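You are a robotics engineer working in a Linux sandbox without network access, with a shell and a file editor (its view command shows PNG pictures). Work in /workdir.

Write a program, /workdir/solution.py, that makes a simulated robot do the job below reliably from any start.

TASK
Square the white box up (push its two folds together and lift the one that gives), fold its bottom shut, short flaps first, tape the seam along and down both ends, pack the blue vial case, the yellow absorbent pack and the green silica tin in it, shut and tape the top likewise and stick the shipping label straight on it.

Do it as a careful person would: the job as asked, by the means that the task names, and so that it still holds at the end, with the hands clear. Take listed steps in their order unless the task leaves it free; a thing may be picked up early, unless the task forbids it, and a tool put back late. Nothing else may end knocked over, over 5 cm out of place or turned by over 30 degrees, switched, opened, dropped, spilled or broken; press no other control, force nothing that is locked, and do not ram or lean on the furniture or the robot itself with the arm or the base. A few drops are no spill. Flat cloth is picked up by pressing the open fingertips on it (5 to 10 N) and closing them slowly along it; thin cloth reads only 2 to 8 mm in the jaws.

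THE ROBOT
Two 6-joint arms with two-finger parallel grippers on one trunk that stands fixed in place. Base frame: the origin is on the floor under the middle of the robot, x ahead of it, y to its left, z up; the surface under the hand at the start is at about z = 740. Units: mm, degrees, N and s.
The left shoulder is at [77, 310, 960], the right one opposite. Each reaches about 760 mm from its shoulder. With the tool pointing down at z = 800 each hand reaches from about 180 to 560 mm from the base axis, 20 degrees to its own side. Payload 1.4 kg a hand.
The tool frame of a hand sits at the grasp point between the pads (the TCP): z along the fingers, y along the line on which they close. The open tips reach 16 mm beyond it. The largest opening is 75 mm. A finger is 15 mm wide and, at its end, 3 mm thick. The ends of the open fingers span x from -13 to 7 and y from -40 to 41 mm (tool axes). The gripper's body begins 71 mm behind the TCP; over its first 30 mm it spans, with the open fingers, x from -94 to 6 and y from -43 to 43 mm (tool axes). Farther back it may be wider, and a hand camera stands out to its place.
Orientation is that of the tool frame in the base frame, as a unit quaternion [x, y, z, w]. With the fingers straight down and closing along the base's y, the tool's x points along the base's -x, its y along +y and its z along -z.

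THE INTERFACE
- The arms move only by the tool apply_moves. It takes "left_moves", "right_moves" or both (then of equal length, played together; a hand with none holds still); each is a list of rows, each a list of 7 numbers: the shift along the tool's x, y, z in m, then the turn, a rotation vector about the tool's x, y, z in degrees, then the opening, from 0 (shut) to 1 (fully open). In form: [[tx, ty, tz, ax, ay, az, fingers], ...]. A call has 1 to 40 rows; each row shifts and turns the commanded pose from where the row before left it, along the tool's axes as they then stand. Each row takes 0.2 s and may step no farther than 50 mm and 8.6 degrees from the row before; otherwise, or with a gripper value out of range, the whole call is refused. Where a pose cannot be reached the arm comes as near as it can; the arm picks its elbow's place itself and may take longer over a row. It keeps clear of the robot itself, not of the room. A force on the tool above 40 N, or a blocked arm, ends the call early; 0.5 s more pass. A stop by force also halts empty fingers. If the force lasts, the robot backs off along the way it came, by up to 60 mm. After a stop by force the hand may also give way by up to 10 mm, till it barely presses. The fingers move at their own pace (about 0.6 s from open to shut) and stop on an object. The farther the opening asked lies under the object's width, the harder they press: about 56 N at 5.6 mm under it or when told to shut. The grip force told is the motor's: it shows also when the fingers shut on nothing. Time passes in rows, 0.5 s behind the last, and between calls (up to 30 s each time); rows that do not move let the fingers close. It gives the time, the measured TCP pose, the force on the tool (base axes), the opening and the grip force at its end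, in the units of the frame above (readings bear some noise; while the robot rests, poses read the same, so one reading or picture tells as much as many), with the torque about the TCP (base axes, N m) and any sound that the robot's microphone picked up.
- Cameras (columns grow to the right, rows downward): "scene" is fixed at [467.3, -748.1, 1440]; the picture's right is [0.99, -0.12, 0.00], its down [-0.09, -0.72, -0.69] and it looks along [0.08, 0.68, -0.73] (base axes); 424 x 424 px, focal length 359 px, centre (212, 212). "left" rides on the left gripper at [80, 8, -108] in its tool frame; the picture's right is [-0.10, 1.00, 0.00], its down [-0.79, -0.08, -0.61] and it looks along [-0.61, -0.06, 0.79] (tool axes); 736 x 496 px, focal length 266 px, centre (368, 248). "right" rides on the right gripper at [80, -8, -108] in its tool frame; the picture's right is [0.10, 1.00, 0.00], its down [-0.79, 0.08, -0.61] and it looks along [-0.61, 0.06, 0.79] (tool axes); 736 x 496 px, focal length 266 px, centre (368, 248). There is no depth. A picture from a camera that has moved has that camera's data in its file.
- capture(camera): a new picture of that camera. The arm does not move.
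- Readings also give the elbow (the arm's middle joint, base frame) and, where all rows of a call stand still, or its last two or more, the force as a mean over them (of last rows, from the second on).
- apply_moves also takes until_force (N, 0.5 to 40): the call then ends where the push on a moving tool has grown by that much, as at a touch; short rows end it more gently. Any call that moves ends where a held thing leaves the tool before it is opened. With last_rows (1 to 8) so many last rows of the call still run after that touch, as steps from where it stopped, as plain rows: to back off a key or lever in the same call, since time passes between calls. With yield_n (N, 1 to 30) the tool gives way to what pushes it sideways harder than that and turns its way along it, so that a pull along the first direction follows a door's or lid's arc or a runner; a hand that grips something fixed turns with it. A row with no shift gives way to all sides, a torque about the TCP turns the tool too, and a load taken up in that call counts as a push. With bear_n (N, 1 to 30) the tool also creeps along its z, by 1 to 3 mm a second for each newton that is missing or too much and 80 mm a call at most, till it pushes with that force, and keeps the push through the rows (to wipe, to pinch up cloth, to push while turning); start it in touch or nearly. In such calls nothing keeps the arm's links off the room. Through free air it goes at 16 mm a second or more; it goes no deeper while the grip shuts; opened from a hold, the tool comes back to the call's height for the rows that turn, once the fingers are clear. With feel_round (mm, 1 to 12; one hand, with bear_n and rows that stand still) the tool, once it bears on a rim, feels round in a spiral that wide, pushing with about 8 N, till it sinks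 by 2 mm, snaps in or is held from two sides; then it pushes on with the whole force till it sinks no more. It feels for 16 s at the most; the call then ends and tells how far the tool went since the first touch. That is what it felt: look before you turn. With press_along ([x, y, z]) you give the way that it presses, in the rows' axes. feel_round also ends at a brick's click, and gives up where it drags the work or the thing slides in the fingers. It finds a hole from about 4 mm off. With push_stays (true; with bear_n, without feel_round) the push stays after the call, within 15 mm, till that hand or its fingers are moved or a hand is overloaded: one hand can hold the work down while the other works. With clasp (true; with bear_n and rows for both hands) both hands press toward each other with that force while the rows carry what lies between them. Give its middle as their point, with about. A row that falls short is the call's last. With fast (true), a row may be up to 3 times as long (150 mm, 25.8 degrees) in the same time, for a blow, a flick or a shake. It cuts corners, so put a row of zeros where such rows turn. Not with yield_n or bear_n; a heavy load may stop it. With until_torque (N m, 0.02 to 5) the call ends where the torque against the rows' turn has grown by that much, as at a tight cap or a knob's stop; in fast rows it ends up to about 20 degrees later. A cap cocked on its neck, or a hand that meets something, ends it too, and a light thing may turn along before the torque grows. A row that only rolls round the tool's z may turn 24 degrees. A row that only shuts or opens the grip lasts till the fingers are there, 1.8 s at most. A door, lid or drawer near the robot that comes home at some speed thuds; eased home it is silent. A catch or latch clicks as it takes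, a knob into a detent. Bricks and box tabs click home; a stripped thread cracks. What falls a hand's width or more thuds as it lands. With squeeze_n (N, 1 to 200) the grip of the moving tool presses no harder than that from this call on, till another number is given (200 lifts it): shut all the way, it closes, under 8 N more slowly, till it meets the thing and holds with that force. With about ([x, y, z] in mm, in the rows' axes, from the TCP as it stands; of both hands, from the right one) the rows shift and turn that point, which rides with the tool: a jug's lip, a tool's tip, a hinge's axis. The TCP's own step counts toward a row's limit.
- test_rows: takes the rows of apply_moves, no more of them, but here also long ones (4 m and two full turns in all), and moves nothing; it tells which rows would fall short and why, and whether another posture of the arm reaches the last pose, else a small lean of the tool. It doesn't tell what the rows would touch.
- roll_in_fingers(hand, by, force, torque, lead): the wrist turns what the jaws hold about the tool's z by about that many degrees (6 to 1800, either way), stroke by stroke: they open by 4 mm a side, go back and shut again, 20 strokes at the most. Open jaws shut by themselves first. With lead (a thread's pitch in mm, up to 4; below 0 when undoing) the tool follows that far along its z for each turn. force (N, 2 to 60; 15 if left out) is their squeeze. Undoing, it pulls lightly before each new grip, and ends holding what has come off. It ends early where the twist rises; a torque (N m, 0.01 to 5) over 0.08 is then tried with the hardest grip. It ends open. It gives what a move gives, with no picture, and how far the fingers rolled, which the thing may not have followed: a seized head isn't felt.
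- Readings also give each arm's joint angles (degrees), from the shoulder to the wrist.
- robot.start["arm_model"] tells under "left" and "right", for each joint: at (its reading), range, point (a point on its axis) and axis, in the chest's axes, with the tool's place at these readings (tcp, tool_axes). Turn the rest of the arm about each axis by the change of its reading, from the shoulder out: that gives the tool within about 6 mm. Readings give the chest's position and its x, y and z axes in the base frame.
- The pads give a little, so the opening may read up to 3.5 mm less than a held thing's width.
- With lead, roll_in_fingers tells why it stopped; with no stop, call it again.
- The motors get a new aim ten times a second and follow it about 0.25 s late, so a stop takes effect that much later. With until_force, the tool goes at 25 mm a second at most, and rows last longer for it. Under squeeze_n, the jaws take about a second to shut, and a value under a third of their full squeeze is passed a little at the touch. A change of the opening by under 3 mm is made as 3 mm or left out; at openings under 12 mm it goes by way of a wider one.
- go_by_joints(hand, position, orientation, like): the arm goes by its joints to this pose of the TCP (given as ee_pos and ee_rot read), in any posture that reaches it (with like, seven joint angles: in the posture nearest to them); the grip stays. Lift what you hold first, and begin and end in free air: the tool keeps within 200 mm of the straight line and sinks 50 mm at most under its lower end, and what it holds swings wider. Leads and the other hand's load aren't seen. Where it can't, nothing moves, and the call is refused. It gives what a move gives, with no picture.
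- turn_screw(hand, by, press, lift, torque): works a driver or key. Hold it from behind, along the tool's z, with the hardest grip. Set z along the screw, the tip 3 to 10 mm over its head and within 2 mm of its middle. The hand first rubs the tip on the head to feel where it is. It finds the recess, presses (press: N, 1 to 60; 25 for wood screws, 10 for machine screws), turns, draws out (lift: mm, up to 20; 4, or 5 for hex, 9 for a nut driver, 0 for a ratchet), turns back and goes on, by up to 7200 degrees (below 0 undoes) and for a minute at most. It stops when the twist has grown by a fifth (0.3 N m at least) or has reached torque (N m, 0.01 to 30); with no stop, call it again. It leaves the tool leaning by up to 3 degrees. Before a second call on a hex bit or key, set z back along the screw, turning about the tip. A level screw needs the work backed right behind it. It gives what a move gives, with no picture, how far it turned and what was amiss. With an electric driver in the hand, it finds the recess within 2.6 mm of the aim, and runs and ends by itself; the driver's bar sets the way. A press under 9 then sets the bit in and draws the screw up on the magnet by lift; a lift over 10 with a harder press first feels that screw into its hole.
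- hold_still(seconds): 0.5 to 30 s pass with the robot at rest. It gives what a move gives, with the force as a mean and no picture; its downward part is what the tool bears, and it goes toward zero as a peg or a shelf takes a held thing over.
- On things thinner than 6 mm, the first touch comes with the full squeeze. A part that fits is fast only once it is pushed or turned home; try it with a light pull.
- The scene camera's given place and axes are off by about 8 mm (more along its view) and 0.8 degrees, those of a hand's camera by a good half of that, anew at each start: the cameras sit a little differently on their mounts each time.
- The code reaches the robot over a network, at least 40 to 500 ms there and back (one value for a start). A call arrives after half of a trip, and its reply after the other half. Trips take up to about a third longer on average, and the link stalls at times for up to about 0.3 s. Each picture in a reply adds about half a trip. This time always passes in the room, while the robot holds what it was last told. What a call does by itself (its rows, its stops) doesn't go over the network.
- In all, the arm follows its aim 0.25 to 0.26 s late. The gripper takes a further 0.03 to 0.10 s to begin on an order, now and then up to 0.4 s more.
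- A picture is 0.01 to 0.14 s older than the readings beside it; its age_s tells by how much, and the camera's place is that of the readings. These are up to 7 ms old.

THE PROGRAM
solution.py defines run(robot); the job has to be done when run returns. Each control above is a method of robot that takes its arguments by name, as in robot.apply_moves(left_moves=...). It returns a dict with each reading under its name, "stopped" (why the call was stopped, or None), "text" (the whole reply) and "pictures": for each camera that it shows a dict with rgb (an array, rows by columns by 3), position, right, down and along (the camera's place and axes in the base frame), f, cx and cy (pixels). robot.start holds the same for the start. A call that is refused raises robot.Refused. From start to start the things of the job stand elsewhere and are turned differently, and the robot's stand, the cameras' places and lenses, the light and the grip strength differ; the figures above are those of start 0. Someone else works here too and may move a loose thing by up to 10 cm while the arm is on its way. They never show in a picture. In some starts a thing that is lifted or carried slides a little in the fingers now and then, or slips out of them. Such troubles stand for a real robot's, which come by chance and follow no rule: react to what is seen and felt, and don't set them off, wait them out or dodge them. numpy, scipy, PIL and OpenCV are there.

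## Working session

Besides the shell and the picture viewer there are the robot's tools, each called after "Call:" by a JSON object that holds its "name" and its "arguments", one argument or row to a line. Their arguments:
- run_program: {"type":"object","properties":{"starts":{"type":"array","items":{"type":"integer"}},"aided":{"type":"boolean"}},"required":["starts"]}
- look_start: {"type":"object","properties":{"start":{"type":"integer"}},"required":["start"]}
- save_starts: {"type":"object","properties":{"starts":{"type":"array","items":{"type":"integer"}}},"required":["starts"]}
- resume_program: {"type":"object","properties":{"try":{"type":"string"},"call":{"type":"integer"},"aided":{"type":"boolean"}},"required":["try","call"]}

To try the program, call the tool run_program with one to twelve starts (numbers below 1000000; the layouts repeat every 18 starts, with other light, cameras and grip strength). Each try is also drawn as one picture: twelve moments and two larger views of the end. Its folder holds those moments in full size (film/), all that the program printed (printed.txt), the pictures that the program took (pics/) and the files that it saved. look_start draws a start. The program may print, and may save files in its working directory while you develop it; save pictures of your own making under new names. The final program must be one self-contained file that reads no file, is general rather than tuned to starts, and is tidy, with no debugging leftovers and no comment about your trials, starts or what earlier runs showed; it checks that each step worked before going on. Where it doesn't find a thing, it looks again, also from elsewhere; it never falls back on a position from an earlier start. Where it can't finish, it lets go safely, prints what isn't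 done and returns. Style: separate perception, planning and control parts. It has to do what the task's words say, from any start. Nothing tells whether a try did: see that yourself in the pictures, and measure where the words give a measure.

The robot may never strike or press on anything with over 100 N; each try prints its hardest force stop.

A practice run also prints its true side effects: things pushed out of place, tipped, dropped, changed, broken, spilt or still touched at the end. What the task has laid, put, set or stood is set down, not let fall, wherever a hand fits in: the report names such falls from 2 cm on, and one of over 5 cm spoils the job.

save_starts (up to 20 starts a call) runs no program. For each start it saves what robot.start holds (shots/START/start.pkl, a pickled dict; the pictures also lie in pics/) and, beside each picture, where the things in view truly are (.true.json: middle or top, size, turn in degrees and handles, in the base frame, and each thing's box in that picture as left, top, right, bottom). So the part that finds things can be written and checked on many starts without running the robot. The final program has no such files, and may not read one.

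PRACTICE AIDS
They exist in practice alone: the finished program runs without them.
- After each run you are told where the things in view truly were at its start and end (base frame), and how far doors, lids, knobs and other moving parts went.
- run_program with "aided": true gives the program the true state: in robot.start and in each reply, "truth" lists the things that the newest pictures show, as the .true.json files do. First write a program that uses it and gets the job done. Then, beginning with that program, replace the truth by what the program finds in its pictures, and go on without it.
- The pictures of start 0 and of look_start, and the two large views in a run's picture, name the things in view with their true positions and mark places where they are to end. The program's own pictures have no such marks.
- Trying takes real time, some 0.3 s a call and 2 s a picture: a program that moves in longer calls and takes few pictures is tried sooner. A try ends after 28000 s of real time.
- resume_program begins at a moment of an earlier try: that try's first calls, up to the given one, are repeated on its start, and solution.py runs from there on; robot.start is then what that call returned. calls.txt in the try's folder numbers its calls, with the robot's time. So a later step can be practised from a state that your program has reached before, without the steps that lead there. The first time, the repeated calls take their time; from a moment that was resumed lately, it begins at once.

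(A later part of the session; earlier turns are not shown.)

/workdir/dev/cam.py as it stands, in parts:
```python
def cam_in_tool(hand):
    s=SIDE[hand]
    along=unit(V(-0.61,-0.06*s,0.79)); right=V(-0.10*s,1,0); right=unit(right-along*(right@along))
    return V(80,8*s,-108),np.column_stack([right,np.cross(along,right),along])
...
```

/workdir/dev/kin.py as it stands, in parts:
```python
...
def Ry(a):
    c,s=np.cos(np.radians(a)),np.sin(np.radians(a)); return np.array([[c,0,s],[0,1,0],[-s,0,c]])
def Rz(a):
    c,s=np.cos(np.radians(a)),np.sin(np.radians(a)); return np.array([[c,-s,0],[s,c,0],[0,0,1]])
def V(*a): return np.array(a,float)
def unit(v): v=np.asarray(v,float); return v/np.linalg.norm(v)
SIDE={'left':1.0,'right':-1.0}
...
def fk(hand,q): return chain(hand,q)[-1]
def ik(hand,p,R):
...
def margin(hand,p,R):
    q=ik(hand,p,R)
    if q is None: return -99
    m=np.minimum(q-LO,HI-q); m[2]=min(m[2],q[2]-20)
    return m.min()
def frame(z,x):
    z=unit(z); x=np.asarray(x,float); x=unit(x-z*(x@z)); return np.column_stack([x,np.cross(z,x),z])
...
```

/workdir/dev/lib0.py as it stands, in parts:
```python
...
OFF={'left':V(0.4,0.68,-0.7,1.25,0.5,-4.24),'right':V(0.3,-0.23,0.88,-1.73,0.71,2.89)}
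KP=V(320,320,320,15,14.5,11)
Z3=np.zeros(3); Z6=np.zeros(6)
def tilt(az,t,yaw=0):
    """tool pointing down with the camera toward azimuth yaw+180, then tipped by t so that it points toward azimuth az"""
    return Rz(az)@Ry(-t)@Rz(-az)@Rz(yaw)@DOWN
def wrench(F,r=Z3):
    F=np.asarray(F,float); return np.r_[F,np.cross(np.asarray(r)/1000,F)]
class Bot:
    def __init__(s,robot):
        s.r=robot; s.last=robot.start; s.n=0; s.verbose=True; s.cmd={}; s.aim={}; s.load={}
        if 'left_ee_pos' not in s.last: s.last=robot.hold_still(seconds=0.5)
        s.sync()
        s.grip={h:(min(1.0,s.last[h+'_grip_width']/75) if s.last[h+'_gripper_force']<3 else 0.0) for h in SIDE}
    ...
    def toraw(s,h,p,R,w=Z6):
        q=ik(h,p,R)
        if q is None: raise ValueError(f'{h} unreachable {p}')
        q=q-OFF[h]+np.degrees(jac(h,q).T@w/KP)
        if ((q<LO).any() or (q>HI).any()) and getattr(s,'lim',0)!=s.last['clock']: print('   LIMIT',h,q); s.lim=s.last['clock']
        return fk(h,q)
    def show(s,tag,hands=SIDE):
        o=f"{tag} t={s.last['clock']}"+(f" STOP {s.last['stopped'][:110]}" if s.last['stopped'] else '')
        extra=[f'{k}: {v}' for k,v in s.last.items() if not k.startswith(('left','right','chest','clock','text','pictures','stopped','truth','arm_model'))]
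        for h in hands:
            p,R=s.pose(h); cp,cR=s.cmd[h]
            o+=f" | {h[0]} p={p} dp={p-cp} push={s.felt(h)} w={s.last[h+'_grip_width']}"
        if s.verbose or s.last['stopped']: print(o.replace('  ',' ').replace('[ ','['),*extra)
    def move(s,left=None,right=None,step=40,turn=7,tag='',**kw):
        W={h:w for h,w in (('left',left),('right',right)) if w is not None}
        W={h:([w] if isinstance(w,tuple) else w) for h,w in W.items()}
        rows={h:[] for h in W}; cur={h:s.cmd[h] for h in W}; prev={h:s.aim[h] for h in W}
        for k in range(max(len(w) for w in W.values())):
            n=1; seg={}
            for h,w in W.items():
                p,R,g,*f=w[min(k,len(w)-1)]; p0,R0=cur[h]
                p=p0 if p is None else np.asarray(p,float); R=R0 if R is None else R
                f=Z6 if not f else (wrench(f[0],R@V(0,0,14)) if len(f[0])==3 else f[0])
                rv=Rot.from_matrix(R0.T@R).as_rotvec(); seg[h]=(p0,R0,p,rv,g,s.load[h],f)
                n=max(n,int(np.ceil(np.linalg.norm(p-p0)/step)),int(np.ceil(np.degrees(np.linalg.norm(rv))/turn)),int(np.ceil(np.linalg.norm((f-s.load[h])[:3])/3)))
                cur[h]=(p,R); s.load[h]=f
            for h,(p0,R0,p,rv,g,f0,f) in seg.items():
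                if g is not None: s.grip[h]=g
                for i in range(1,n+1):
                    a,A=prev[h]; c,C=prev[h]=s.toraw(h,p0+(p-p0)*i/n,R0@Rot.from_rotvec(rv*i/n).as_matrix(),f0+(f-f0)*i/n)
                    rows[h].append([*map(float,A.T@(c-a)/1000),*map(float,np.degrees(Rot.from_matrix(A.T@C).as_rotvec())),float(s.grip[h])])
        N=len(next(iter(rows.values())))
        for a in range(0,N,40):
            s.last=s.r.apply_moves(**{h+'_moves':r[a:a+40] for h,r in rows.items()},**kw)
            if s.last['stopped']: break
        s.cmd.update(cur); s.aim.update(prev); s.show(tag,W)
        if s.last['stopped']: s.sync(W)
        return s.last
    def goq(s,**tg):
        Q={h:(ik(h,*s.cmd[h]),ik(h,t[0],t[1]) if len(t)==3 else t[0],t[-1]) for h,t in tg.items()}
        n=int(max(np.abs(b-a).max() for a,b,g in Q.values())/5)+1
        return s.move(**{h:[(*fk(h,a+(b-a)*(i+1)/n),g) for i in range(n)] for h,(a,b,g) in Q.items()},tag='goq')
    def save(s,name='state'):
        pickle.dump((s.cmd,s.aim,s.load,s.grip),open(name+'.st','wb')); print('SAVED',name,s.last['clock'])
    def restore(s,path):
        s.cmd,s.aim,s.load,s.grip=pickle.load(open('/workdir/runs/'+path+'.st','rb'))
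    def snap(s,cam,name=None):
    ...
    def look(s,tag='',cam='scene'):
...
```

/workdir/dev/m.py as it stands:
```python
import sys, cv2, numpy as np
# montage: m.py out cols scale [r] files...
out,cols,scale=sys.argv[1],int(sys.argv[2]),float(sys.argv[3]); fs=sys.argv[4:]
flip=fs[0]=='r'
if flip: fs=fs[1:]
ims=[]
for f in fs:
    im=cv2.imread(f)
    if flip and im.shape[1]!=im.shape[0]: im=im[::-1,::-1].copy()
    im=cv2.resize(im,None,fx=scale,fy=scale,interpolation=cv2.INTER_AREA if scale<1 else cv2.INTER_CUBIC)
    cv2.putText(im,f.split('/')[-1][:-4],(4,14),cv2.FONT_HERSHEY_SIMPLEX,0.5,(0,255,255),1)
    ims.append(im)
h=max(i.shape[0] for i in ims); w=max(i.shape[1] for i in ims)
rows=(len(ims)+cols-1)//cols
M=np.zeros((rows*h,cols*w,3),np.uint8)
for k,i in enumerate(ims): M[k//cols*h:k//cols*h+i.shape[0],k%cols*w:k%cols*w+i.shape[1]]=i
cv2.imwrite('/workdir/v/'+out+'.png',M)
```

View /workdir/v/a.png

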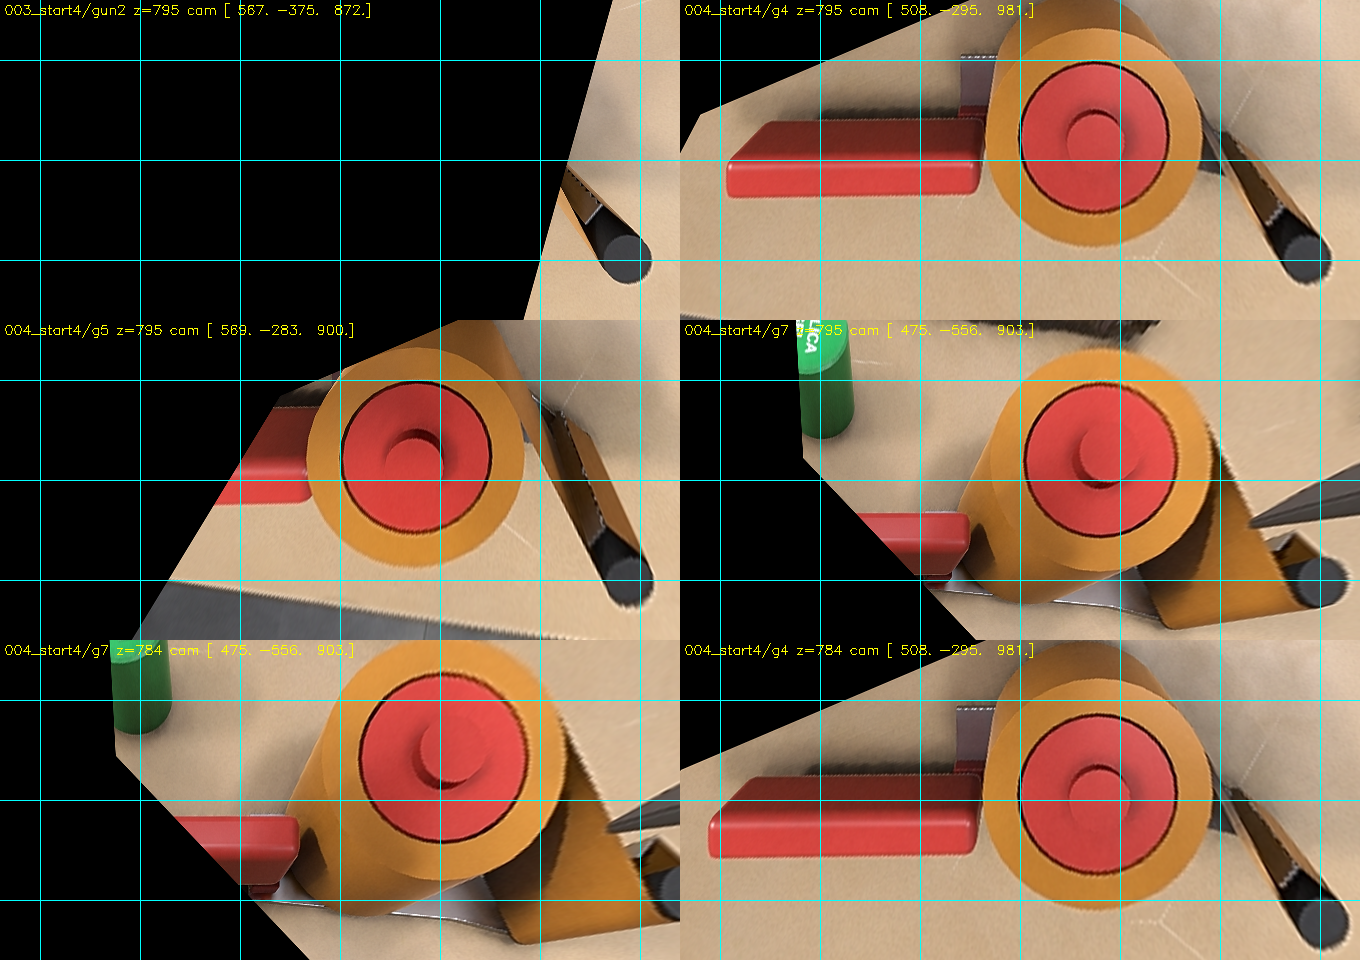

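```bash
cd /workdir/dev; python3 - <<'E'
import json,glob
import numpy as np
for i in range(18):
    D={}
    for c in ('scene','right','left'):
        for t in json.load(open(f'../shots/{i}/pics/000_{c}.true.json'))['things']: D[t['name']]=t
    g=D.get('red tape gun')
    f=lambda n:(f"{D[n]['centre'][0]:.0f},{D[n]['centre'][1]:.0f},{D[n]['yaw']:.0f}" if n in D else '-')
    s=''
    if g:
        h=g['handles'][0] if 'handles' in g else g['centre']; az=np.degrees(np.arctan2(h[1]+300,h[0]-60)); s=f"h {h} az {az:.0f} r {np.hypot(h[0]-60,h[1]+300):.0f} rel {g['yaw']-az:.0f}"
    print(i,'box',f('white box'),'| case',f('blue vial case'),'| pack',f('yellow absorbent pack'),'| tin',f('green silica tin'),'| feeder',f('label feeder'),'| gun',f('red tape gun'),s, [n for n in D if not n.startswith(('white box','blue','yellow','green','label','ship','red tape'))])
E
cat > search1.py <<'E'
from kin import *
import itertools
ROLLER=V(143.5,-50,0)
def grip(tau,flip,u=-55):
    z=V(np.sin(np.radians(tau)),0,-np.cos(np.radians(tau))); x=V(-1,0,0)*(-1 if flip else 1)
    return V(u,-18,-6),frame(z,x)
def gunR(sa,g):
    s=V(np.cos(np.radians(sa)),np.sin(np.radians(sa)),0); up=V(0,0,1)
    u=-up*np.cos(np.radians(g))-s*np.sin(np.radians(g)); v=-s*np.cos(np.radians(g))+up*np.sin(np.radians(g))
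    return np.column_stack([u,v,np.cross(u,v)]),s
def m(hand,c,sa,G,ds,dz,g):
    R,s=gunR(sa,g); o=c+s*ds+V(0,0,dz)-R@ROLLER
    return margin(hand,o+R@G[0],R@G[1])
if __name__=='__main__':
  for top in (845,920):
    res=[]
    for hand,flip,tau in itertools.product(('right',),(0,1),(-30,-15,0,15,30,45,60)):
        G=grip(tau,flip); best=[]
        for x,y,sa in itertools.product((420,470,520),(-150,-75,0,75),range(0,360,15)):
            c=V(x,y,top); o=99
            for ds,dz,gs in ((-122,-45,(0,-15,-30)),(122,-45,(55,70,85)),(-115,12,(0,15,30)),(0,12,(15,30,45)),(115,12,(45,60)),(122,-45,(35,))):
                o=min(o,max(m(hand,c,sa,G,ds,dz,g) for g in gs))
                if o<0: break
            best.append((round(o),x,y,sa))
        best.sort(reverse=True); print(top,hand,flip,tau,sum(b[0]>5 for b in best),best[:5])
E
python3 search1.py
```

```text
0 box 494,-88,-62 | case 515,113,126 | pack 463,281,157 | tin 442,-369,-77 | feeder - | gun -  []
1 box 521,4,-98 | case 455,375,42 | pack 450,214,-142 | tin 444,-349,-124 | feeder - | gun -  []
2 box 479,-13,-67 | case 423,171,1 | pack 462,286,118 | tin 464,-350,-80 | feeder - | gun -  []
3 box 479,126,-80 | case 466,339,81 | pack 543,507,-157 | tin 482,-202,-80 | feeder 685,333,-121 | gun -  []
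4 box 495,-25,-90 | case 490,277,91 | pack 490,149,-100 | tin 400,-365,-90 | feeder 641,240,-90 | gun -  []
5 box - | case 534,458,82 | pack 338,268,180 | tin 335,-242,-113 | feeder 614,275,-60 | gun -  []
6 box - | case 594,175,-166 | pack 339,218,116 | tin 350,-315,-90 | feeder 591,290,-90 | gun 479,-396,10 h [390.0, -429.0, 769.0] az -21 r 354 rel 31 []
7 box 489,38,-109 | case 489,252,105 | pack 377,250,-12 | tin 418,-256,-96 | feeder 636,268,-80 | gun -  []
8 box - | case 363,235,-110 | pack 465,427,-24 | tin 313,-289,-86 | feeder 510,263,-72 | gun -  []
9 box 469,-30,-100 | case 522,163,-77 | pack 420,164,-8 | tin 500,-321,-121 | feeder - | gun -  []
10 box - | case 511,359,153 | pack 439,251,165 | tin 420,-279,-77 | feeder - | gun -  []
11 box 522,157,-80 | case 495,439,-166 | pack 380,366,-58 | tin 520,-168,-86 | feeder 652,427,-80 | gun -  []
12 box 445,-75,-90 | case 428,196,84 | pack 333,262,-173 | tin 350,-415,-90 | feeder - | gun -  []
13 box 446,158,-92 | case 506,449,71 | pack 381,355,88 | tin 397,-228,-85 | feeder - | gun 578,-275,27 h [502.0, -332.0, 769.0] az -4 r 443 rel 31 []
14 box 455,-44,-83 | case 514,340,24 | pack 352,200,-90 | tin 313,-320,-84 | feeder 472,172,-99 | gun -  []
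15 box 445,125,-90 | case 632,219,148 | pack 339,291,-93 | tin 350,-215,-90 | feeder - | gun -  []
16 box - | case 437,341,-73 | pack 385,146,150 | tin 390,-367,-58 | feeder - | gun -  []
17 box - | case 435,223,-177 | pack 318,228,-69 | tin 348,-351,-92 | feeder - | gun -  []
845 right 0 -30 0 [(-2, 520, -150, 150), (-3, 420, -150, 180), (-6, 420, 0, 165), (-8, 520, -75, 150), (-8, 470, -75, 150)]
845 right 0 -15 0 [(-5, 420, -150, 165), (-6, 470, -75, 165), (-7, 420, -75, 165), (-8, 420, -150, 150), (-9, 470, -150, 150)]
845 right 0 0 0 [(-5, 420, -150, 30), (-6, 420, -75, 45), (-10, 470, -150, 30), (-11, 470, -75, 45), (-16, 520, -150, 30)]
845 right 0 15 0 [(-2, 470, 75, 45), (-2, 420, -75, 60), (-3, 470, -75, 30), (-3, 420, -150, 165), (-4, 520, -150, 45)]
845 right 0 30 0 [(-1, 420, 0, 180), (-2, 420, -150, 15), (-3, 420, 75, 75), (-4, 420, 0, 30), (-6, 470, -75, 165)]
845 right 0 45 0 [(0, 420, -75, 165), (0, 420, -75, 15), (-1, 520, -150, 0), (-1, 420, -150, 150), (-2, 520, 0, 15)]
845 right 0 60 0 [(0, 420, -75, 165), (-2, 470, -150, 150), (-2, 420, -75, 0), (-2, 420, -150, 150), (-3, 470, -75, 60)]
845 right 1 -30 0 [(0, 520, -150, 150), (0, 520, -150, 135), (-1, 520, -75, 135), (-1, 470, -75, 150), (-2, 520, 75, 150)]
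845 right 1 -15 4 [(15, 520, 75, 135), (12, 470, 75, 135), (11, 520, 75, 120), (8, 520, 0, 120), (5, 520, 0, 135)]
845 right 1 0 47 [(36, 520, 0, 120), (35, 520, 75, 135), (34, 470, 75, 120), (33, 470, 75, 135), (32, 520, 75, 120)]
845 right 1 15 48 [(46, 520, 0, 135), (45, 520, 75, 135), (42, 420, 75, 150), (41, 520, -150, 120), (41, 470, 75, 150)]
845 right 1 30 35 [(41, 520, -150, 135), (41, 470, 0, 150), (37, 520, -75, 135), (36, 470, -75, 150), (35, 520, 0, 135)]
845 right 1 45 14 [(28, 420, 0, 150), (28, 420, -75, 150), (27, 470, -150, 135), (27, 420, -150, 150), (26, 520, -150, 120)]
845 right 1 60 1 [(20, 420, -150, 135), (5, 420, -150, 150), (4, 420, -75, 135), (-3, 420, -150, 15), (-5, 520, -75, 15)]
920 right 0 -30 0 [(-2, 520, -150, 150), (-3, 470, -150, 150), (-5, 470, 0, 165), (-5, 420, -75, 165), (-6, 420, 0, 165)]
920 right 0 -15 0 [(-3, 420, 0, 180), (-6, 470, -75, 165), (-7, 420, -75, 165), (-8, 420, -150, 150), (-9, 470, -150, 150)]
920 right 0 0 0 [(-17, 420, -150, 45), (-22, 420, -150, 30), (-23, 420, -75, 45), (-25, 470, -150, 30), (-26, 470, -75, 45)]
920 right 0 15 0 [(-2, 420, -75, 60), (-3, 520, 75, 45), (-3, 420, -75, 180), (-3, 420, -75, 45), (-3, 420, -150, 165)]
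920 right 0 30 0 [(-3, 420, 75, 75), (-3, 420, 75, 45), (-4, 470, -75, 30), (-6, 520, 0, 30), (-6, 470, -75, 165)]
920 right 0 45 0 [(0, 520, 75, 30), (0, 420, -75, 165), (-2, 470, -75, 60), (-3, 420, -150, 150), (-4, 470, -150, 150)]
920 right 0 60 0 [(0, 520, 0, 15), (-2, 520, -150, 0), (-2, 420, -150, 150), (-3, 470, -75, 60), (-5, 470, 0, 15)]
920 right 1 -30 1 [(8, 520, 75, 135), (4, 470, 75, 135), (1, 520, 75, 120), (-1, 520, 0, 135), (-1, 520, 0, 120)]
920 right 1 -15 53 [(28, 520, 75, 135), (25, 520, 75, 120), (25, 470, 75, 135), (22, 520, 0, 120), (21, 470, 75, 120)]
920 right 1 0 59 [(47, 520, 75, 135), (47, 520, 0, 120), (45, 470, 75, 135), (44, 420, 75, 135), (42, 520, -150, 105)]
920 right 1 15 48 [(47, 520, 0, 135), (47, 520, -75, 135), (46, 420, 75, 150), (45, 520, 75, 135), (43, 470, 75, 150)]
920 right 1 30 25 [(34, 420, 75, 150), (34, 420, 0, 150), (34, 420, -75, 150), (33, 470, -150, 135), (32, 470, -75, 135)]
920 right 1 45 6 [(24, 420, -75, 135), (24, 420, -150, 135), (20, 470, -150, 120), (11, 420, -150, 120), (9, 520, -150, 120)]
920 right 1 60 0 [(-1, 470, 0, 30), (-2, 420, -75, 30), (-4, 520, 75, 30), (-5, 470, -150, 15), (-7, 520, -75, 15)]
```

```bash
cd /workdir/dev; python3 - <<'E'
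from search1 import *
import pickle
s=pickle.load(open('../shots/4/start.pkl','rb'))
print([(j['range']) for j in s['arm_model']['right']['joints']] if 'joints' in s['arm_model']['right'] else s['arm_model']['right'])
for c,yaw in (((529,-446),10),((479,-396),10),((578,-275),27)):
  for dy in (0,20,40,60,80):
    o=[]
    for tau in (-45,-30,-15,0,15,30,45):
        G=grip(tau,1); R=Rz(yaw+dy); p=V(*c,769)+R@G[0]
        q=ik('right',p,R@G[1]); o.append(f"{margin('right',p,R@G[1]):.0f}")
    print(c,yaw+dy,o)
E
```

```text
{'at': [30.09, 14.06, 0.0, 88.82, 77.01, 89.63, 29.84], 'range': [[-148.0, 173.0], [-88.0, 118.0], [0.0, 0.0], [2.0, 175.0], [-88.0, 88.0], [2.0, 178.0], [-118.0, 118.0]], 'point': [[60.0, -300.0, -40.9], [77.3, -289.9, 0.0], [77.3, -289.9, 0.0], [132.8, -257.8, 256.1], [351.0, -131.3, 260.0], [385.3, -111.5, 186.1], [351.1, -131.0, 150.7]], 'axis': [[0.0, 0.0, 1.0], [-0.5014, 0.8652, 0.0], [0.0, 0.0, 0.0], [-0.5014, 0.8652, 0.0], [-0.5014, 0.8652, 0.0], [-0.8652, -0.5014, -0.002], [-0.0015, 0.0066, -1.0]], 'slides': [False, False, False, False, False, False, False], 'tcp': [306.9, -130.4, 19.8], 'tool_axes': [[-1.0, -0.0045, 0.0015], [-0.0045, 1.0, 0.0066], [-0.0015, 0.0066, -1.0]]}
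(529, -446) 10 ['-99', '-36', '-30', '-26', '-24', '-23', '-26']
(529, -446) 30 ['-99', '-17', '-9', '-4', '0', '2', '2']
(529, -446) 50 ['-99', '4', '11', '17', '22', '26', '30']
(529, -446) 70 ['17', '24', '25', '23', '15', '-99', '-99']
(529, -446) 90 ['45', '37', '21', '-99', '-99', '-99', '-99']
(479, -396) 10 ['-45', '-39', '-34', '-30', '-27', '-26', '-28']
(479, -396) 30 ['-30', '-21', '-13', '-7', '-2', '1', '1']
(479, -396) 50 ['-11', '-0', '8', '14', '20', '25', '30']
(479, -396) 70 ['13', '22', '28', '34', '38', '33', '23']
(479, -396) 90 ['40', '44', '43', '34', '21', '-99', '-99']
(578, -275) 27 ['-99', '-99', '-34', '-30', '-28', '-28', '-31']
(578, -275) 47 ['-99', '-99', '-13', '-8', '-4', '-3', '-4']
(578, -275) 67 ['-99', '-99', '8', '13', '18', '21', '24']
(578, -275) 87 ['-99', '-99', '-6', '-99', '-99', '-99', '-99']
(578, -275) 107 ['25', '12', '-99', '-99', '-99', '-99', '-99']
```

```bash
cd /workdir/dev; cat > gunlib.py <<'E'
ROLLER=V(143.5,-50,0); ROLL=V(38.5,10,0)
def gripof(tau,flip,u=-62,w=-8):
    z=V(np.sin(np.radians(tau)),0,-np.cos(np.radians(tau))); x=V(-1,0,0)*(-1 if flip else 1)
    return V(u,-18,w),frame(z,x)
def gunR(sa,g):
    s=V(np.cos(np.radians(sa)),np.sin(np.radians(sa)),0); up=V(0,0,1)
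    u=-up*np.cos(np.radians(g))-s*np.sin(np.radians(g)); v=-s*np.cos(np.radians(g))+up*np.sin(np.radians(g))
    return np.column_stack([u,v,np.cross(u,v)])
def at(G,o,R,pt=Z3):
    o=o-R@pt; return o+R@G[0],R@G[1]
def lookat(hand,target,dist,az,el,roll=0):
    d=Rz(az)@V(np.cos(np.radians(el)),0,-np.sin(np.radians(el)))
    c0,M0=cam_in_tool(hand); ray=M0@unit(V(0,-0.45,1))
    best=None
    for r in range(-180,180,10):
        A=frame(d,(0,0,-1))@Rz(r); B=frame(ray,(1,0,0)); R=A@B.T; p=target-d*dist-R@c0
        m=min(margin(hand,p,R),15)-abs(r-roll)*0.01
        if best is None or m>best[0]: best=(m,p,R)
    if best[0]<0: print('lookat margin',best[0])
    return best[1:]
E
cat > e3.py <<'E'
def run(robot):
    b=Bot(robot); up=V(0,0,1)
    G=gripof(20,0); p,R=at(G,V(529,-446,769),Rz(10))
    b.goq(right=(p-R[:,2]*70,R,0.7))
    b.move(right=(p,R,0.7),step=15,tag='down')
    b.move(right=[(p,R,0.0)]*2,tag='shut'); b.look()
    print(b.last['right_gripper_force'],robot.hold_still(seconds=0.5)['right_force'])
    b.move(right=(p+up*50,R,0),step=8,tag='lift'); b.look()
    o=robot.hold_still(seconds=1); print(o['right_force'],o['right_ft_torque'])
    b.move(right=(p+up*40,R,0),step=8,tag='lower'); b.look()
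    o=robot.hold_still(seconds=1); print(o['right_force'],o['right_ft_torque'])
    b.move(right=(*at(G,V(500,-450,810),Rz(60),ROLL),0),step=15,turn=4,tag='turn'); b.look()
    p,R=at(G,V(500,-450,769),Rz(60),ROLL)
    b.move(right=(p,R,0),step=5,tag='set'); b.look()
    b.move(right=[(p,R,0.7),(p-R[:,2]*90,R,0.7)],step=20); T=b.look()
    b.save()
E
./mk gunlib.py e3.py
```

```text
(no output)
```

Call:
{"name": "run_program", "arguments": {
  "starts": [4],
  "aided": true
}}

```text
start 4: the program ran to its end; ended at 24 s after 17 calls; force stops 0; side effects: none; picture: runs/015_start4/film.png
truly, at the start (base frame, mm): white box middle [495.0, -25.0, 742.0], turned -90.0 degrees; blue vial case middle [490.0, 277.0, 759.0], turned 91.0 degrees; white box inside top [450.0, -25.0, 818.0], turned -90.0 degrees; yellow absorbent pack middle [490.0, 149.0, 755.0], turned -100.0 degrees; green silica tin middle [400.0, -365.0, 758.0], turned -90.0 degrees; shipping label middle [615.0, 240.0, 815.0], turned -90.0 degrees; white box back bottom flap middle [406.0, -175.0, 751.0], turned to 0.0 degrees (shut 90.0, open 0.0); white box right bottom flap middle [410.0, -210.0, 744.0], turned to -0.0 degrees (shut 90.0, open 0.0); white box front bottom flap middle [406.0, -25.0, 742.0], turned to 0.0 degrees (shut 90.0, open 0.0); white box left bottom flap middle [410.0, 10.0, 748.0], turned to 0.0 degrees (shut 90.0, open 0.0); white box back wall middle [495.0, -175.0, 751.0], turned to 178.0 degrees (shut 90.0, open 0.0); white box left wall middle [495.0, 10.0, 748.0], turned to 2.0 degrees (shut 90.0, open 0.0); white box right wall middle [495.0, -210.0, 744.0], turned to 2.0 degrees (shut 90.0, open 0.0); label feeder middle [641.0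, 240.0, 777.0], turned -90.0 degrees; white box left top flap middle [580.0, 10.0, 748.0], turned to 0.0 degrees (shut 90.0, open 0.0); white box back top flap middle [584.0, -175.0, 751.0], turned to 0.0 degrees (shut 90.0, open 0.0)
truly, at the end (base frame, mm): white box middle [495.0, -25.0, 742.0], turned -90.0 degrees; blue vial case middle [490.0, 277.0, 759.0], turned 91.0 degrees; white box inside top [450.0, -25.0, 818.0], turned -90.0 degrees; yellow absorbent pack middle [490.0, 149.0, 755.0], turned -100.0 degrees; green silica tin middle [400.0, -365.0, 758.0], turned -90.0 degrees; shipping label middle [615.0, 240.0, 815.0], turned -90.0 degrees; red tape gun middle [490.0, -487.0, 769.0], turned 60.0 degrees; white box left bottom flap middle [410.0, 10.0, 748.0], turned to 0.0 degrees (shut 90.0, open 0.0); white box left wall middle [495.0, 10.0, 748.0], turned to 2.0 degrees (shut 90.0, open 0.0); label feeder middle [641.0, 240.0, 777.0], turned -90.0 degrees; white box front bottom flap middle [406.0, -25.0, 742.0], turned to 0.0 degrees (shut 90.0, open 0.0); white box left top flap middle [580.0, 10.0, 748.0], turned to 0.0 degrees (shut 90.0, open 0.0); white box front top flap middle [584.0, -25.0, 742.0], turned to 0.0 degrees (shut 90.0, open 0.0); white box right wall middle [495.0, -210.0, 744.0], turned to 2.0 degrees (shut 90.0, open 0.0); white box right top flap middle [580.0, -210.0, 744.0], turned to -0.0 degrees (shut 90.0, open 0.0); white box back wall middle [495.0, -175.0, 751.0], turned to 178.0 degrees (shut 90.0, open 0.0)
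truly, parts that move: white box back bottom flap turns from 90 (shut) to 0 (open) degrees: 0 at the start, 0 to 0 on the way, 0 at the end; white box right bottom flap turns from 90 (shut) to 0 (open) degrees: -0 at the start, -0 to -0 on the way, -0 at the end; white box front bottom flap turns from 90 (shut) to 0 (open) degrees: 0 at the start, 0 to 0 on the way, 0 at the end; white box left bottom flap turns from 90 (shut) to 0 (open) degrees: 0 at the start, 0 to 0 on the way, 0 at the end; white box back wall turns from 90 (shut) to 0 (open) degrees: 178 at the start, 178 to 178 on the way, 178 at the end; white box left wall turns from 90 (shut) to 0 (open) degrees: 2 at the start, 2 to 2 on the way, 2 at the end; white box right wall turns from 90 (shut) to 0 (open) degrees: 2 at the start, 2 to 2 on the way, 2 at the end; white box left top flap turns from 90 (shut) to 0 (open) degrees: 0 at the start, 0 to 0 on the way, 0 at the end
goq t=3.4 | r p=[446.9 -479.7 828.4] dp=[-0.6 -1.  1.6] push=[1.3 0.1 -3.3] w=53.0
down t=5.1 | r p=[470.8 -473.8 762. ] dp=[-0.3 0.7 1. ] push=[0.9 -0.2 -2.1] w=53.0
shut t=6.5 | r p=[471.4 -474.5 761.3] dp=[0.3 0. 0.3] push=[0.2 -0.1 -0.5] w=21.8
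   [1] box [495, -25, 742] yaw -90 tilt 0; bw=178[495, -175, 751] gun [529, -447, 769] yaw 10 tilt 0; lw=2
59.5 [-0.9, 0.0, -0.2]
lift t=10.0 | r p=[462.7 -473.5 805.8] dp=[-8.4 0.9 -5.2] push=[1. 0.5 5.4] w=21.8
   [2] box [495, -25, 742] yaw -90 tilt 0; bw=178[495, -175, 751] gun [521, -446, 809] yaw 10 tilt 2; lw=2
[0.9, -0.8, -5.6] [-0.15, 0.34, 0.03]
lower t=13.0 | r p=[462.8 -473.5 799.9] dp=[-8.3 1. -1.1] push=[2.5 0.3 -1.3] w=21.8
   [3] box [495, -25, 742] yaw -90 tilt 0; bw=178[495, -175, 751] gun [521, -446, 805] yaw 10 tilt 2; lw=2
[0.1, 0.2, -2.6] [-0.1, 0.36, 0.03]
turn t=18.2 | r p=[472.5 -555.7 801.3] dp=[-1.5 -4.7 -0.7] push=[1.3 2.4 0.7] w=21.8
   [4] box [495, -25, 742] yaw -90 tilt 0; bw=178[495, -175, 751] gun [487, -490, 803] yaw 60 tilt 3; lw=2
set t=20.9 | r p=[475.6 -551.  764.6] dp=[1.7 0.1 3.6] push=[0.3 0.4 -4. ] w=21.8
   [5] box [495, -25, 742] yaw -90 tilt 0; bw=178[495, -175, 751] gun [490, -486, 770] yaw 60 tilt 1; lw=2
 t=23.2 | r p=[458.8 -576.3 844.5] dp=[0.2 1.4 -1.1] push=[-0.3 -0.1 1.5] w=52.8
   [6] box [495, -25, 742] yaw -90 tilt 0; bw=178[495, -175, 751] gun [490, -487, 769] yaw 60 tilt 0; lw=2
SAVED state 23.2
```

```bash
cd /workdir/dev; python3 - <<'E'
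s=open('lib0.py').read()
s=s.replace("s.cmd={}; s.aim={}; s.load={}","s.cmd={}; s.aim={}; s.load={}; s.pay={h:(0,Z3) for h in SIDE}")
s=s.replace("        q=q-OFF[h]+np.degrees(","        w=w+wrench(V(0,0,s.pay[h][0]),R@s.pay[h][1])\n        q=q-OFF[h]+np.degrees(")
s=s.replace("pickle.dump((s.cmd,s.aim,s.load,s.grip)","pickle.dump((s.cmd,s.aim,s.load,s.grip,s.pay)")
s=s.replace("s.cmd,s.aim,s.load,s.grip=pickle.load(open('/workdir/runs/'+path+'.st','rb'))","s.cmd,s.aim,s.load,s.grip,*r=pickle.load(open('/workdir/runs/'+path+'.st','rb'))\n        if r: s.pay=r[0]")
open('lib0.py','w').write(s)
E
cat > e3.py <<'E'
def run(robot):
    b=Bot(robot); b.restore('015_start4/state'); up=V(0,0,1); b.verbose=False
    G=gripof(15,1,-48); p,R=at(G,V(490,-487,769),Rz(60))
    b.move(right=(V(400,-520,900),None,0.7))
    b.goq(right=(p-R[:,2]*100,R,0.7))
    b.move(right=(p,R,0.7),step=15,tag='down')
    b.move(right=[(p,R,0.0)]*2,tag='shut')
    b.pay['right']=(4.0,G[1].T@(V(25,0,0)-G[0]))
    b.move(right=(p+V(-30,0,120),R,0),step=12,tag='lift'); b.look()
    sa=120; s=Rz(sa)@V(1,0,0); c=V(560,-230,765)
    b.move(right=(p+V(-60,50,250),R,0),step=20,tag='lift')
    b.goq(right=(*at(G,c+up*60,gunR(sa,30),ROLLER),0)); b.show('over'); b.look()
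    b.move(right=(*at(G,c+up*10,gunR(sa,30),ROLLER),0),step=10); b.show('over'); b.look()
    b.goq(left=(*lookat('left',c+s*30,230,-30,35),1.0)); b.look('',cam='left')
    b.save()
E
./mk gunlib.py e3.py
```

```text
(no output)
```

Call:
{"name": "resume_program", "arguments": {
  "try": "runs/015_start4",
  "call": 17,
  "aided": true
}}

```text
start 4: the program ran to its end; ended at 58 s after 14 calls; force stops 0; side effects: parcel gun is still touched; picture: runs/016_start4/film.png
truly, at the start (base frame, mm): white box middle [495.0, -25.0, 742.0], turned -90.0 degrees; blue vial case middle [490.0, 277.0, 759.0], turned 91.0 degrees; white box inside top [450.0, -25.0, 818.0], turned -90.0 degrees; yellow absorbent pack middle [490.0, 149.0, 755.0], turned -100.0 degrees; green silica tin middle [400.0, -365.0, 758.0], turned -90.0 degrees; shipping label middle [615.0, 240.0, 815.0], turned -90.0 degrees; white box back bottom flap middle [406.0, -175.0, 751.0], turned to 0.0 degrees (shut 90.0, open 0.0); white box right bottom flap middle [410.0, -210.0, 744.0], turned to -0.0 degrees (shut 90.0, open 0.0); white box front bottom flap middle [406.0, -25.0, 742.0], turned to 0.0 degrees (shut 90.0, open 0.0); white box left bottom flap middle [410.0, 10.0, 748.0], turned to 0.0 degrees (shut 90.0, open 0.0); white box back wall middle [495.0, -175.0, 751.0], turned to 178.0 degrees (shut 90.0, open 0.0); white box left wall middle [495.0, 10.0, 748.0], turned to 2.0 degrees (shut 90.0, open 0.0); white box right wall middle [495.0, -210.0, 744.0], turned to 2.0 degrees (shut 90.0, open 0.0); label feeder middle [641.0, 240.0, 777.0], turned -90.0 degrees; white box left top flap middle [580.0, 10.0, 748.0], turned to 0.0 degrees (shut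 90.0, open 0.0); white box back top flap middle [584.0, -175.0, 751.0], turned to 0.0 degrees (shut 90.0, open 0.0)
truly, at the end (base frame, mm): blue vial case middle [490.0, 277.0, 759.0], turned 91.0 degrees; white box inside top [450.0, -28.0, 822.0], turned -90.0 degrees; yellow absorbent pack middle [490.0, 149.0, 755.0], turned -100.0 degrees; green silica tin middle [400.0, -365.0, 758.0], turned -90.0 degrees; shipping label middle [615.0, 240.0, 815.0], turned -90.0 degrees; red tape gun middle [555.0, -239.0, 907.0], turned -59.0 degrees; white box back wall middle [495.0, -175.0, 750.0], turned to 178.0 degrees (shut 90.0, open 0.0); white box back top flap middle [584.0, -175.0, 749.0], turned to 0.4 degrees (shut 90.0, open 0.0); white box right wall middle [495.0, -210.0, 742.0], turned to 2.0 degrees (shut 90.0, open 0.0); white box front top flap middle [584.0, -25.0, 746.0], turned to -0.0 degrees (shut 90.0, open 0.0); white box back bottom flap middle [406.0, -175.0, 750.0], turned to 0.0 degrees (shut 90.0, open 0.0); white box left wall middle [495.0, 10.0, 753.0], turned to 2.0 degrees (shut 90.0, open 0.0); white box left top flap middle [580.0, 10.0, 753.0], turned to 0.0 degrees (shut 90.0, open 0.0); white box right bottom flap middle [410.0, -210.0, 742.0], turned to 0.0 degrees (shut 90.0, open 0.0); white box front bottom flap middle [406.0, -25.0, 746.0], turned to -0.0 degrees (shut 90.0, open 0.0); white box left bottom flap middle [410.0, 10.0, 753.0], turned to 0.0 degrees (shut 90.0, open 0.0)
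truly, parts that move: white box back bottom flap turns from 90 (shut) to 0 (open) degrees: 0 at the start, 0 to 0 on the way, 0 at the end; white box right bottom flap turns from 90 (shut) to 0 (open) degrees: -0 at the start, -0 to -0 on the way, 0 at the end; white box front bottom flap turns from 90 (shut) to 0 (open) degrees: 0 at the start, 0 to 0 on the way, -0 at the end; white box left bottom flap turns from 90 (shut) to 0 (open) degrees: 0 at the start, 0 to 0 on the way, 0 at the end; white box back wall turns from 90 (shut) to 0 (open) degrees: 178 at the start, 178 to 178 on the way, 178 at the end; white box left wall turns from 90 (shut) to 0 (open) degrees: 2 at the start, 2 to 2 on the way, 2 at the end; white box right wall turns from 90 (shut) to 0 (open) degrees: 2 at the start, 2 to 2 on the way, 2 at the end; white box left top flap turns from 90 (shut) to 0 (open) degrees: 0 at the start, 0 to 0 on the way, 0 at the end
   [1] box [495, -25, 742] yaw -90 tilt 0; gun [461, -487, 885] yaw 59 tilt 1; lw=2 rw=2
   LIMIT right [-40.3  37.1  58.5  88.5 -17.9  76.8]
   LIMIT right [-38.6  34.   56.6  91.7 -17.7  75.3]
   [2] box [495, -25, 742] yaw -90 tilt 0; bw=178[495, -175, 751] gun [546, -217, 937] yaw -59 tilt 91; lw=2 rw=2
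   [3] box [495, -25, 746] yaw -90 tilt 2; bw=178[495, -175, 750] gun [555, -217, 908] yaw -53 tilt 94; lw=2 rw=2
   [4] bw=178[495, -175, 750] gun [555, -239, 907] yaw -59 tilt 94; lw=2 rw=2
SAVED state 57.7
```

View /workdir/runs/016_start4/film.png

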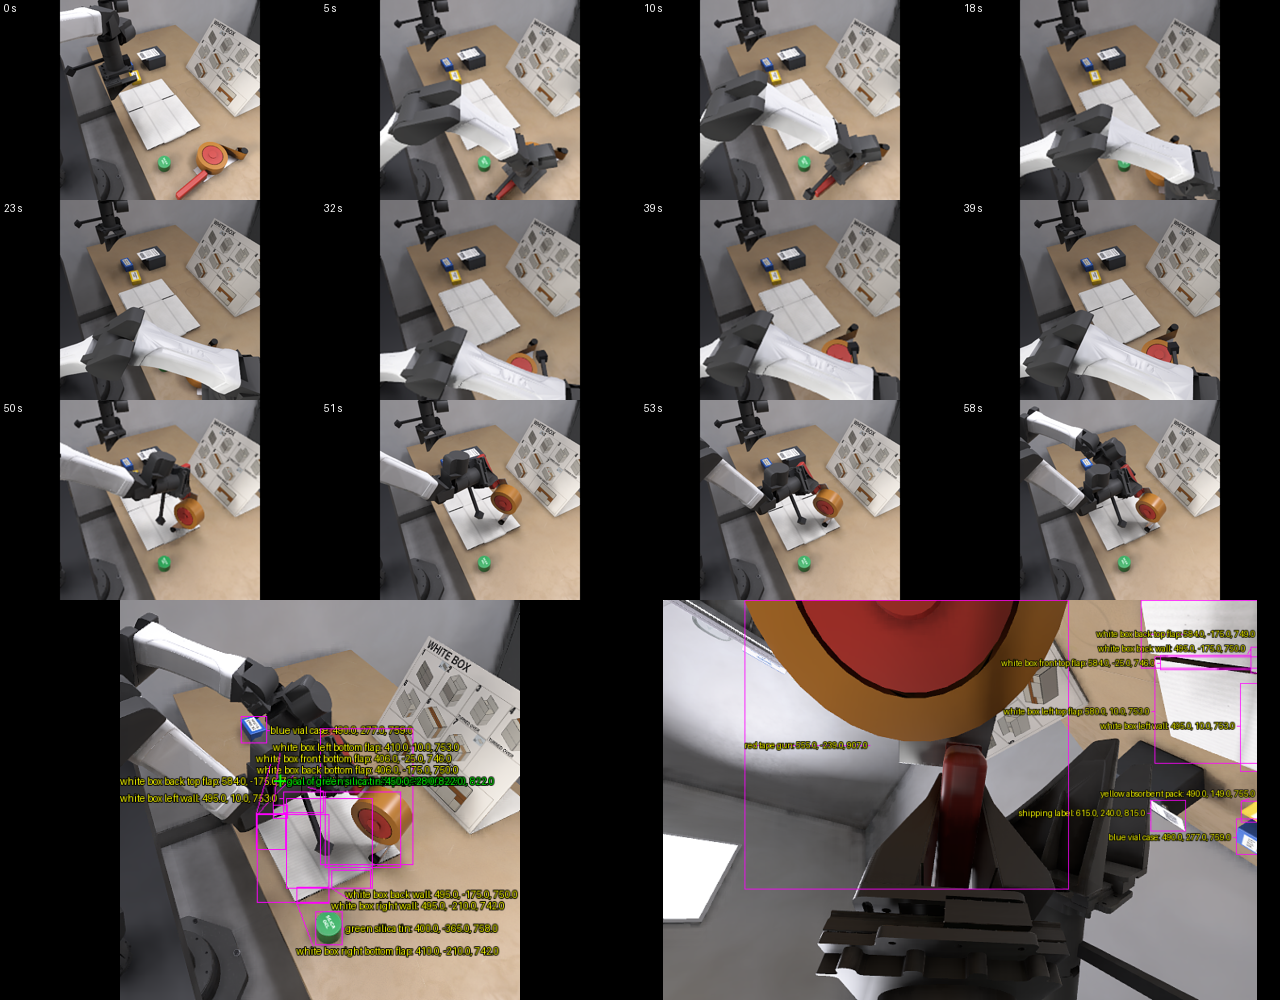

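```bash
cd /workdir; cat runs/016_start4/printed.txt | cut -c1-200; python3 dev/m.py a 2 1 runs/016_start4/s03.png runs/016_start4/s04.png
```

```text
   [1] box [495, -25, 742] yaw -90 tilt 0; gun [461, -487, 885] yaw 59 tilt 1; lw=2 rw=2
   LIMIT right [-40.3  37.1  58.5  88.5 -17.9  76.8]
   LIMIT right [-38.6  34.   56.6  91.7 -17.7  75.3]
   [2] box [495, -25, 742] yaw -90 tilt 0; bw=178[495, -175, 751] gun [546, -217, 937] yaw -59 tilt 91; lw=2 rw=2
   [3] box [495, -25, 746] yaw -90 tilt 2; bw=178[495, -175, 750] gun [555, -217, 908] yaw -53 tilt 94; lw=2 rw=2
   [4] bw=178[495, -175, 750] gun [555, -239, 907] yaw -59 tilt 94; lw=2 rw=2
SAVED state 57.7
```

View /workdir/v/a.png

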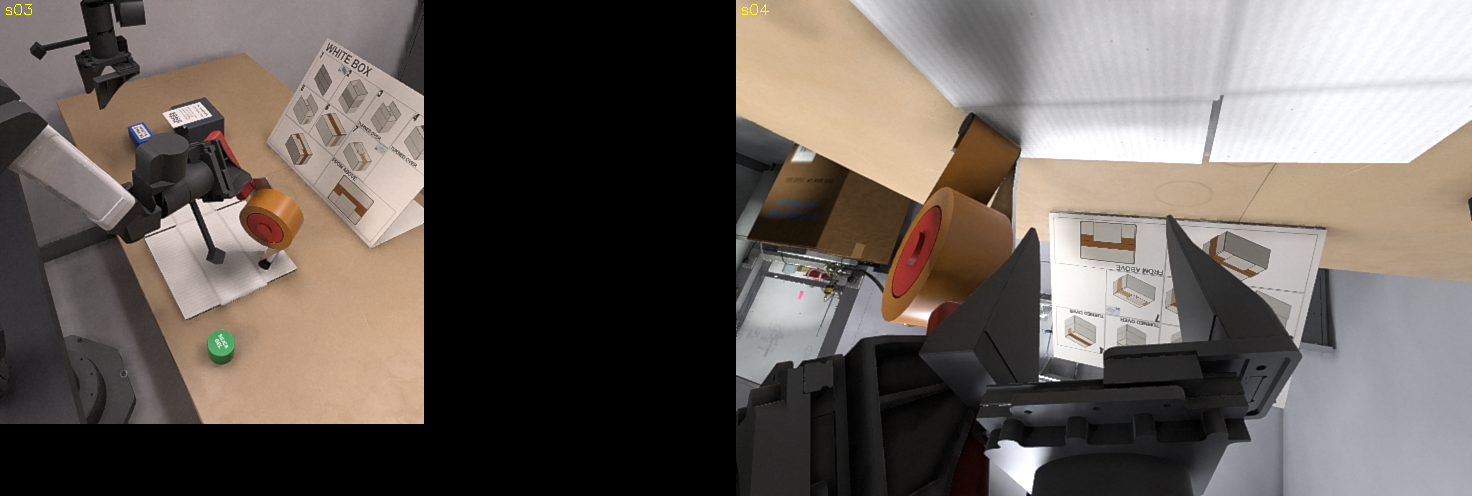

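```bash
cd /workdir/dev; python3 - <<'E'
s=open('lib0.py').read()
s=s.replace("def show(s,tag,hands=SIDE):","def show(s,tag,hands=SIDE,force=True):")
s=s.replace("if s.verbose or s.last['stopped']:","if force or s.last['stopped']:")
s=s.replace("s.show(tag,W)","s.show(tag,W,s.verbose)")
open('lib0.py','w').write(s)
E
python3 - <<'E'
import pickle,numpy as np
from kin import *
np.set_printoptions(precision=1,suppress=True)
OFF=V(0.3,-0.23,0.88,-1.73,0.71,2.89)
exec(open('gunlib.py').read().replace('Z3','np.zeros(3)'))
G=gripof(15,1,-48)
for n in ('s01','s02','s03','s04'):
    p=pickle.load(open(f'../runs/016_start4/{n}.pkl','rb')); P,R=fk('right',p['q']['right']+OFF); Rg=R@G[1].T
    T=p['truth']; T=T['things'] if isinstance(T,dict) else T
    print(n,p['q']['right'],P,'gun',P-Rg@G[0],[ (t['centre'],t.get('handles'),t['size']) for t in T if 'gun' in t['name']])
print(ik('right',*at(G,V(560,-230,825),gunR(120,30),ROLLER))-OFF)
E
```

```text
s01 [-41.9  50.1  59.2  74.9 -15.4  75. ] [ 453.  -536.9  879.8] gun [ 461.4 -486.3  887.9] [([461.0, -487.0, 885.0], [[428.0, -577.0, 886.0]], [307.0, 125.0, 58.0])]
s02 [ 14.   11.1 130.1 -36.4  -8.7 -35.3] [ 539.3 -178.1  970.2] gun [ 551.8 -216.3  937.4] [([546.0, -217.0, 937.0], [[515.0, -165.0, 1011.0]], [307.0, 125.0, 58.0])]
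s03 [ 13.9  19.3 133.9 -51.9  -8.6 -36.6] [ 544.9 -178.7  937.1] gun [ 559.6 -217.1  905.4] [([555.0, -217.0, 908.0], [[519.0, -165.0, 979.0]], [307.0, 125.0, 58.0])]
s04 [ 13.4  19.4 134.  -51.8  -5.  -36.7] [ 547.4 -193.5  935.3] gun [ 559.3 -233.3  904.1] [([555.0, -239.0, 907.0], [[523.0, -183.0, 977.0]], [307.0, 125.0, 58.0])]
[ 16.2   5.7 127.2 -28.8  -6.4 -35.1]
```

```bash
cd /workdir/dev; python3 - <<'E'
s=open('lib0.py').read()
s=s.replace("""and getattr(s,'lim',0)!=s.last['clock']: print('   LIMIT',h,q); s.lim=s.last['clock']""",""": raise ValueError(f'LIMIT {h} {q} at {p}')""")
open('lib0.py','w').write(s)
E
cat > e3.py <<'E'
def run(robot):
    b=Bot(robot); b.restore('015_start4/state'); up=V(0,0,1); b.verbose=False
    G=gripof(15,1,-48); p,R=at(G,V(490,-487,769),Rz(60))
    b.move(right=(V(400,-520,900),None,0.7))
    b.goq(right=(p-R[:,2]*100,R,0.7))
    b.move(right=(p,R,0.7),step=15,tag='down')
    b.move(right=[(p,R,0.0)]*2,tag='shut')
    b.pay['right']=(4.0,G[1].T@(V(25,0,0)-G[0]))
    b.move(right=(p+V(-30,0,120),R,0),step=12,tag='lift')
    sa=120; s=Rz(sa)@V(1,0,0); c=V(560,-230,765)
    b.move(right=(p+V(-60,70,250),Ry(-20)@R,0),step=20,tag='lift')
    b.goq(right=(*at(G,c+up*60,gunR(sa,30),ROLLER),0)); b.show('over'); b.look()
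    RL=tilt(-45,30,-45)
    b.goq(left=(V(430,65,800),RL,0))
    b.move(left=(V(430,65,764),RL,0),step=4); b.move(left=(None,None,0,V(0,0,-12)))
    b.move(right=(*at(G,c+up*10,gunR(sa,30),ROLLER),0),step=10); b.show('over'); b.look()
    b.save()
    g=lambda d,dz=0,lean=30,F=Z3:(*at(G,c+s*d+up*dz,gunR(sa,lean),ROLLER),0,wrench(F,at(G,Z3,gunR(sa,lean),ROLLER)[0]*-1))
    b.verbose=True
    b.move(right=g(0),step=3,tag='touch')
    b.move(right=g(0,F=-6*up),tag='press'); b.look()
    for d in (20,50,100,130):
        b.move(right=g(d,F=-6*up),step=6,tag=f'd{d}'); b.look()
    b.save('laid')
E
./mk gunlib.py e3.py
```

```text
(no output)
```

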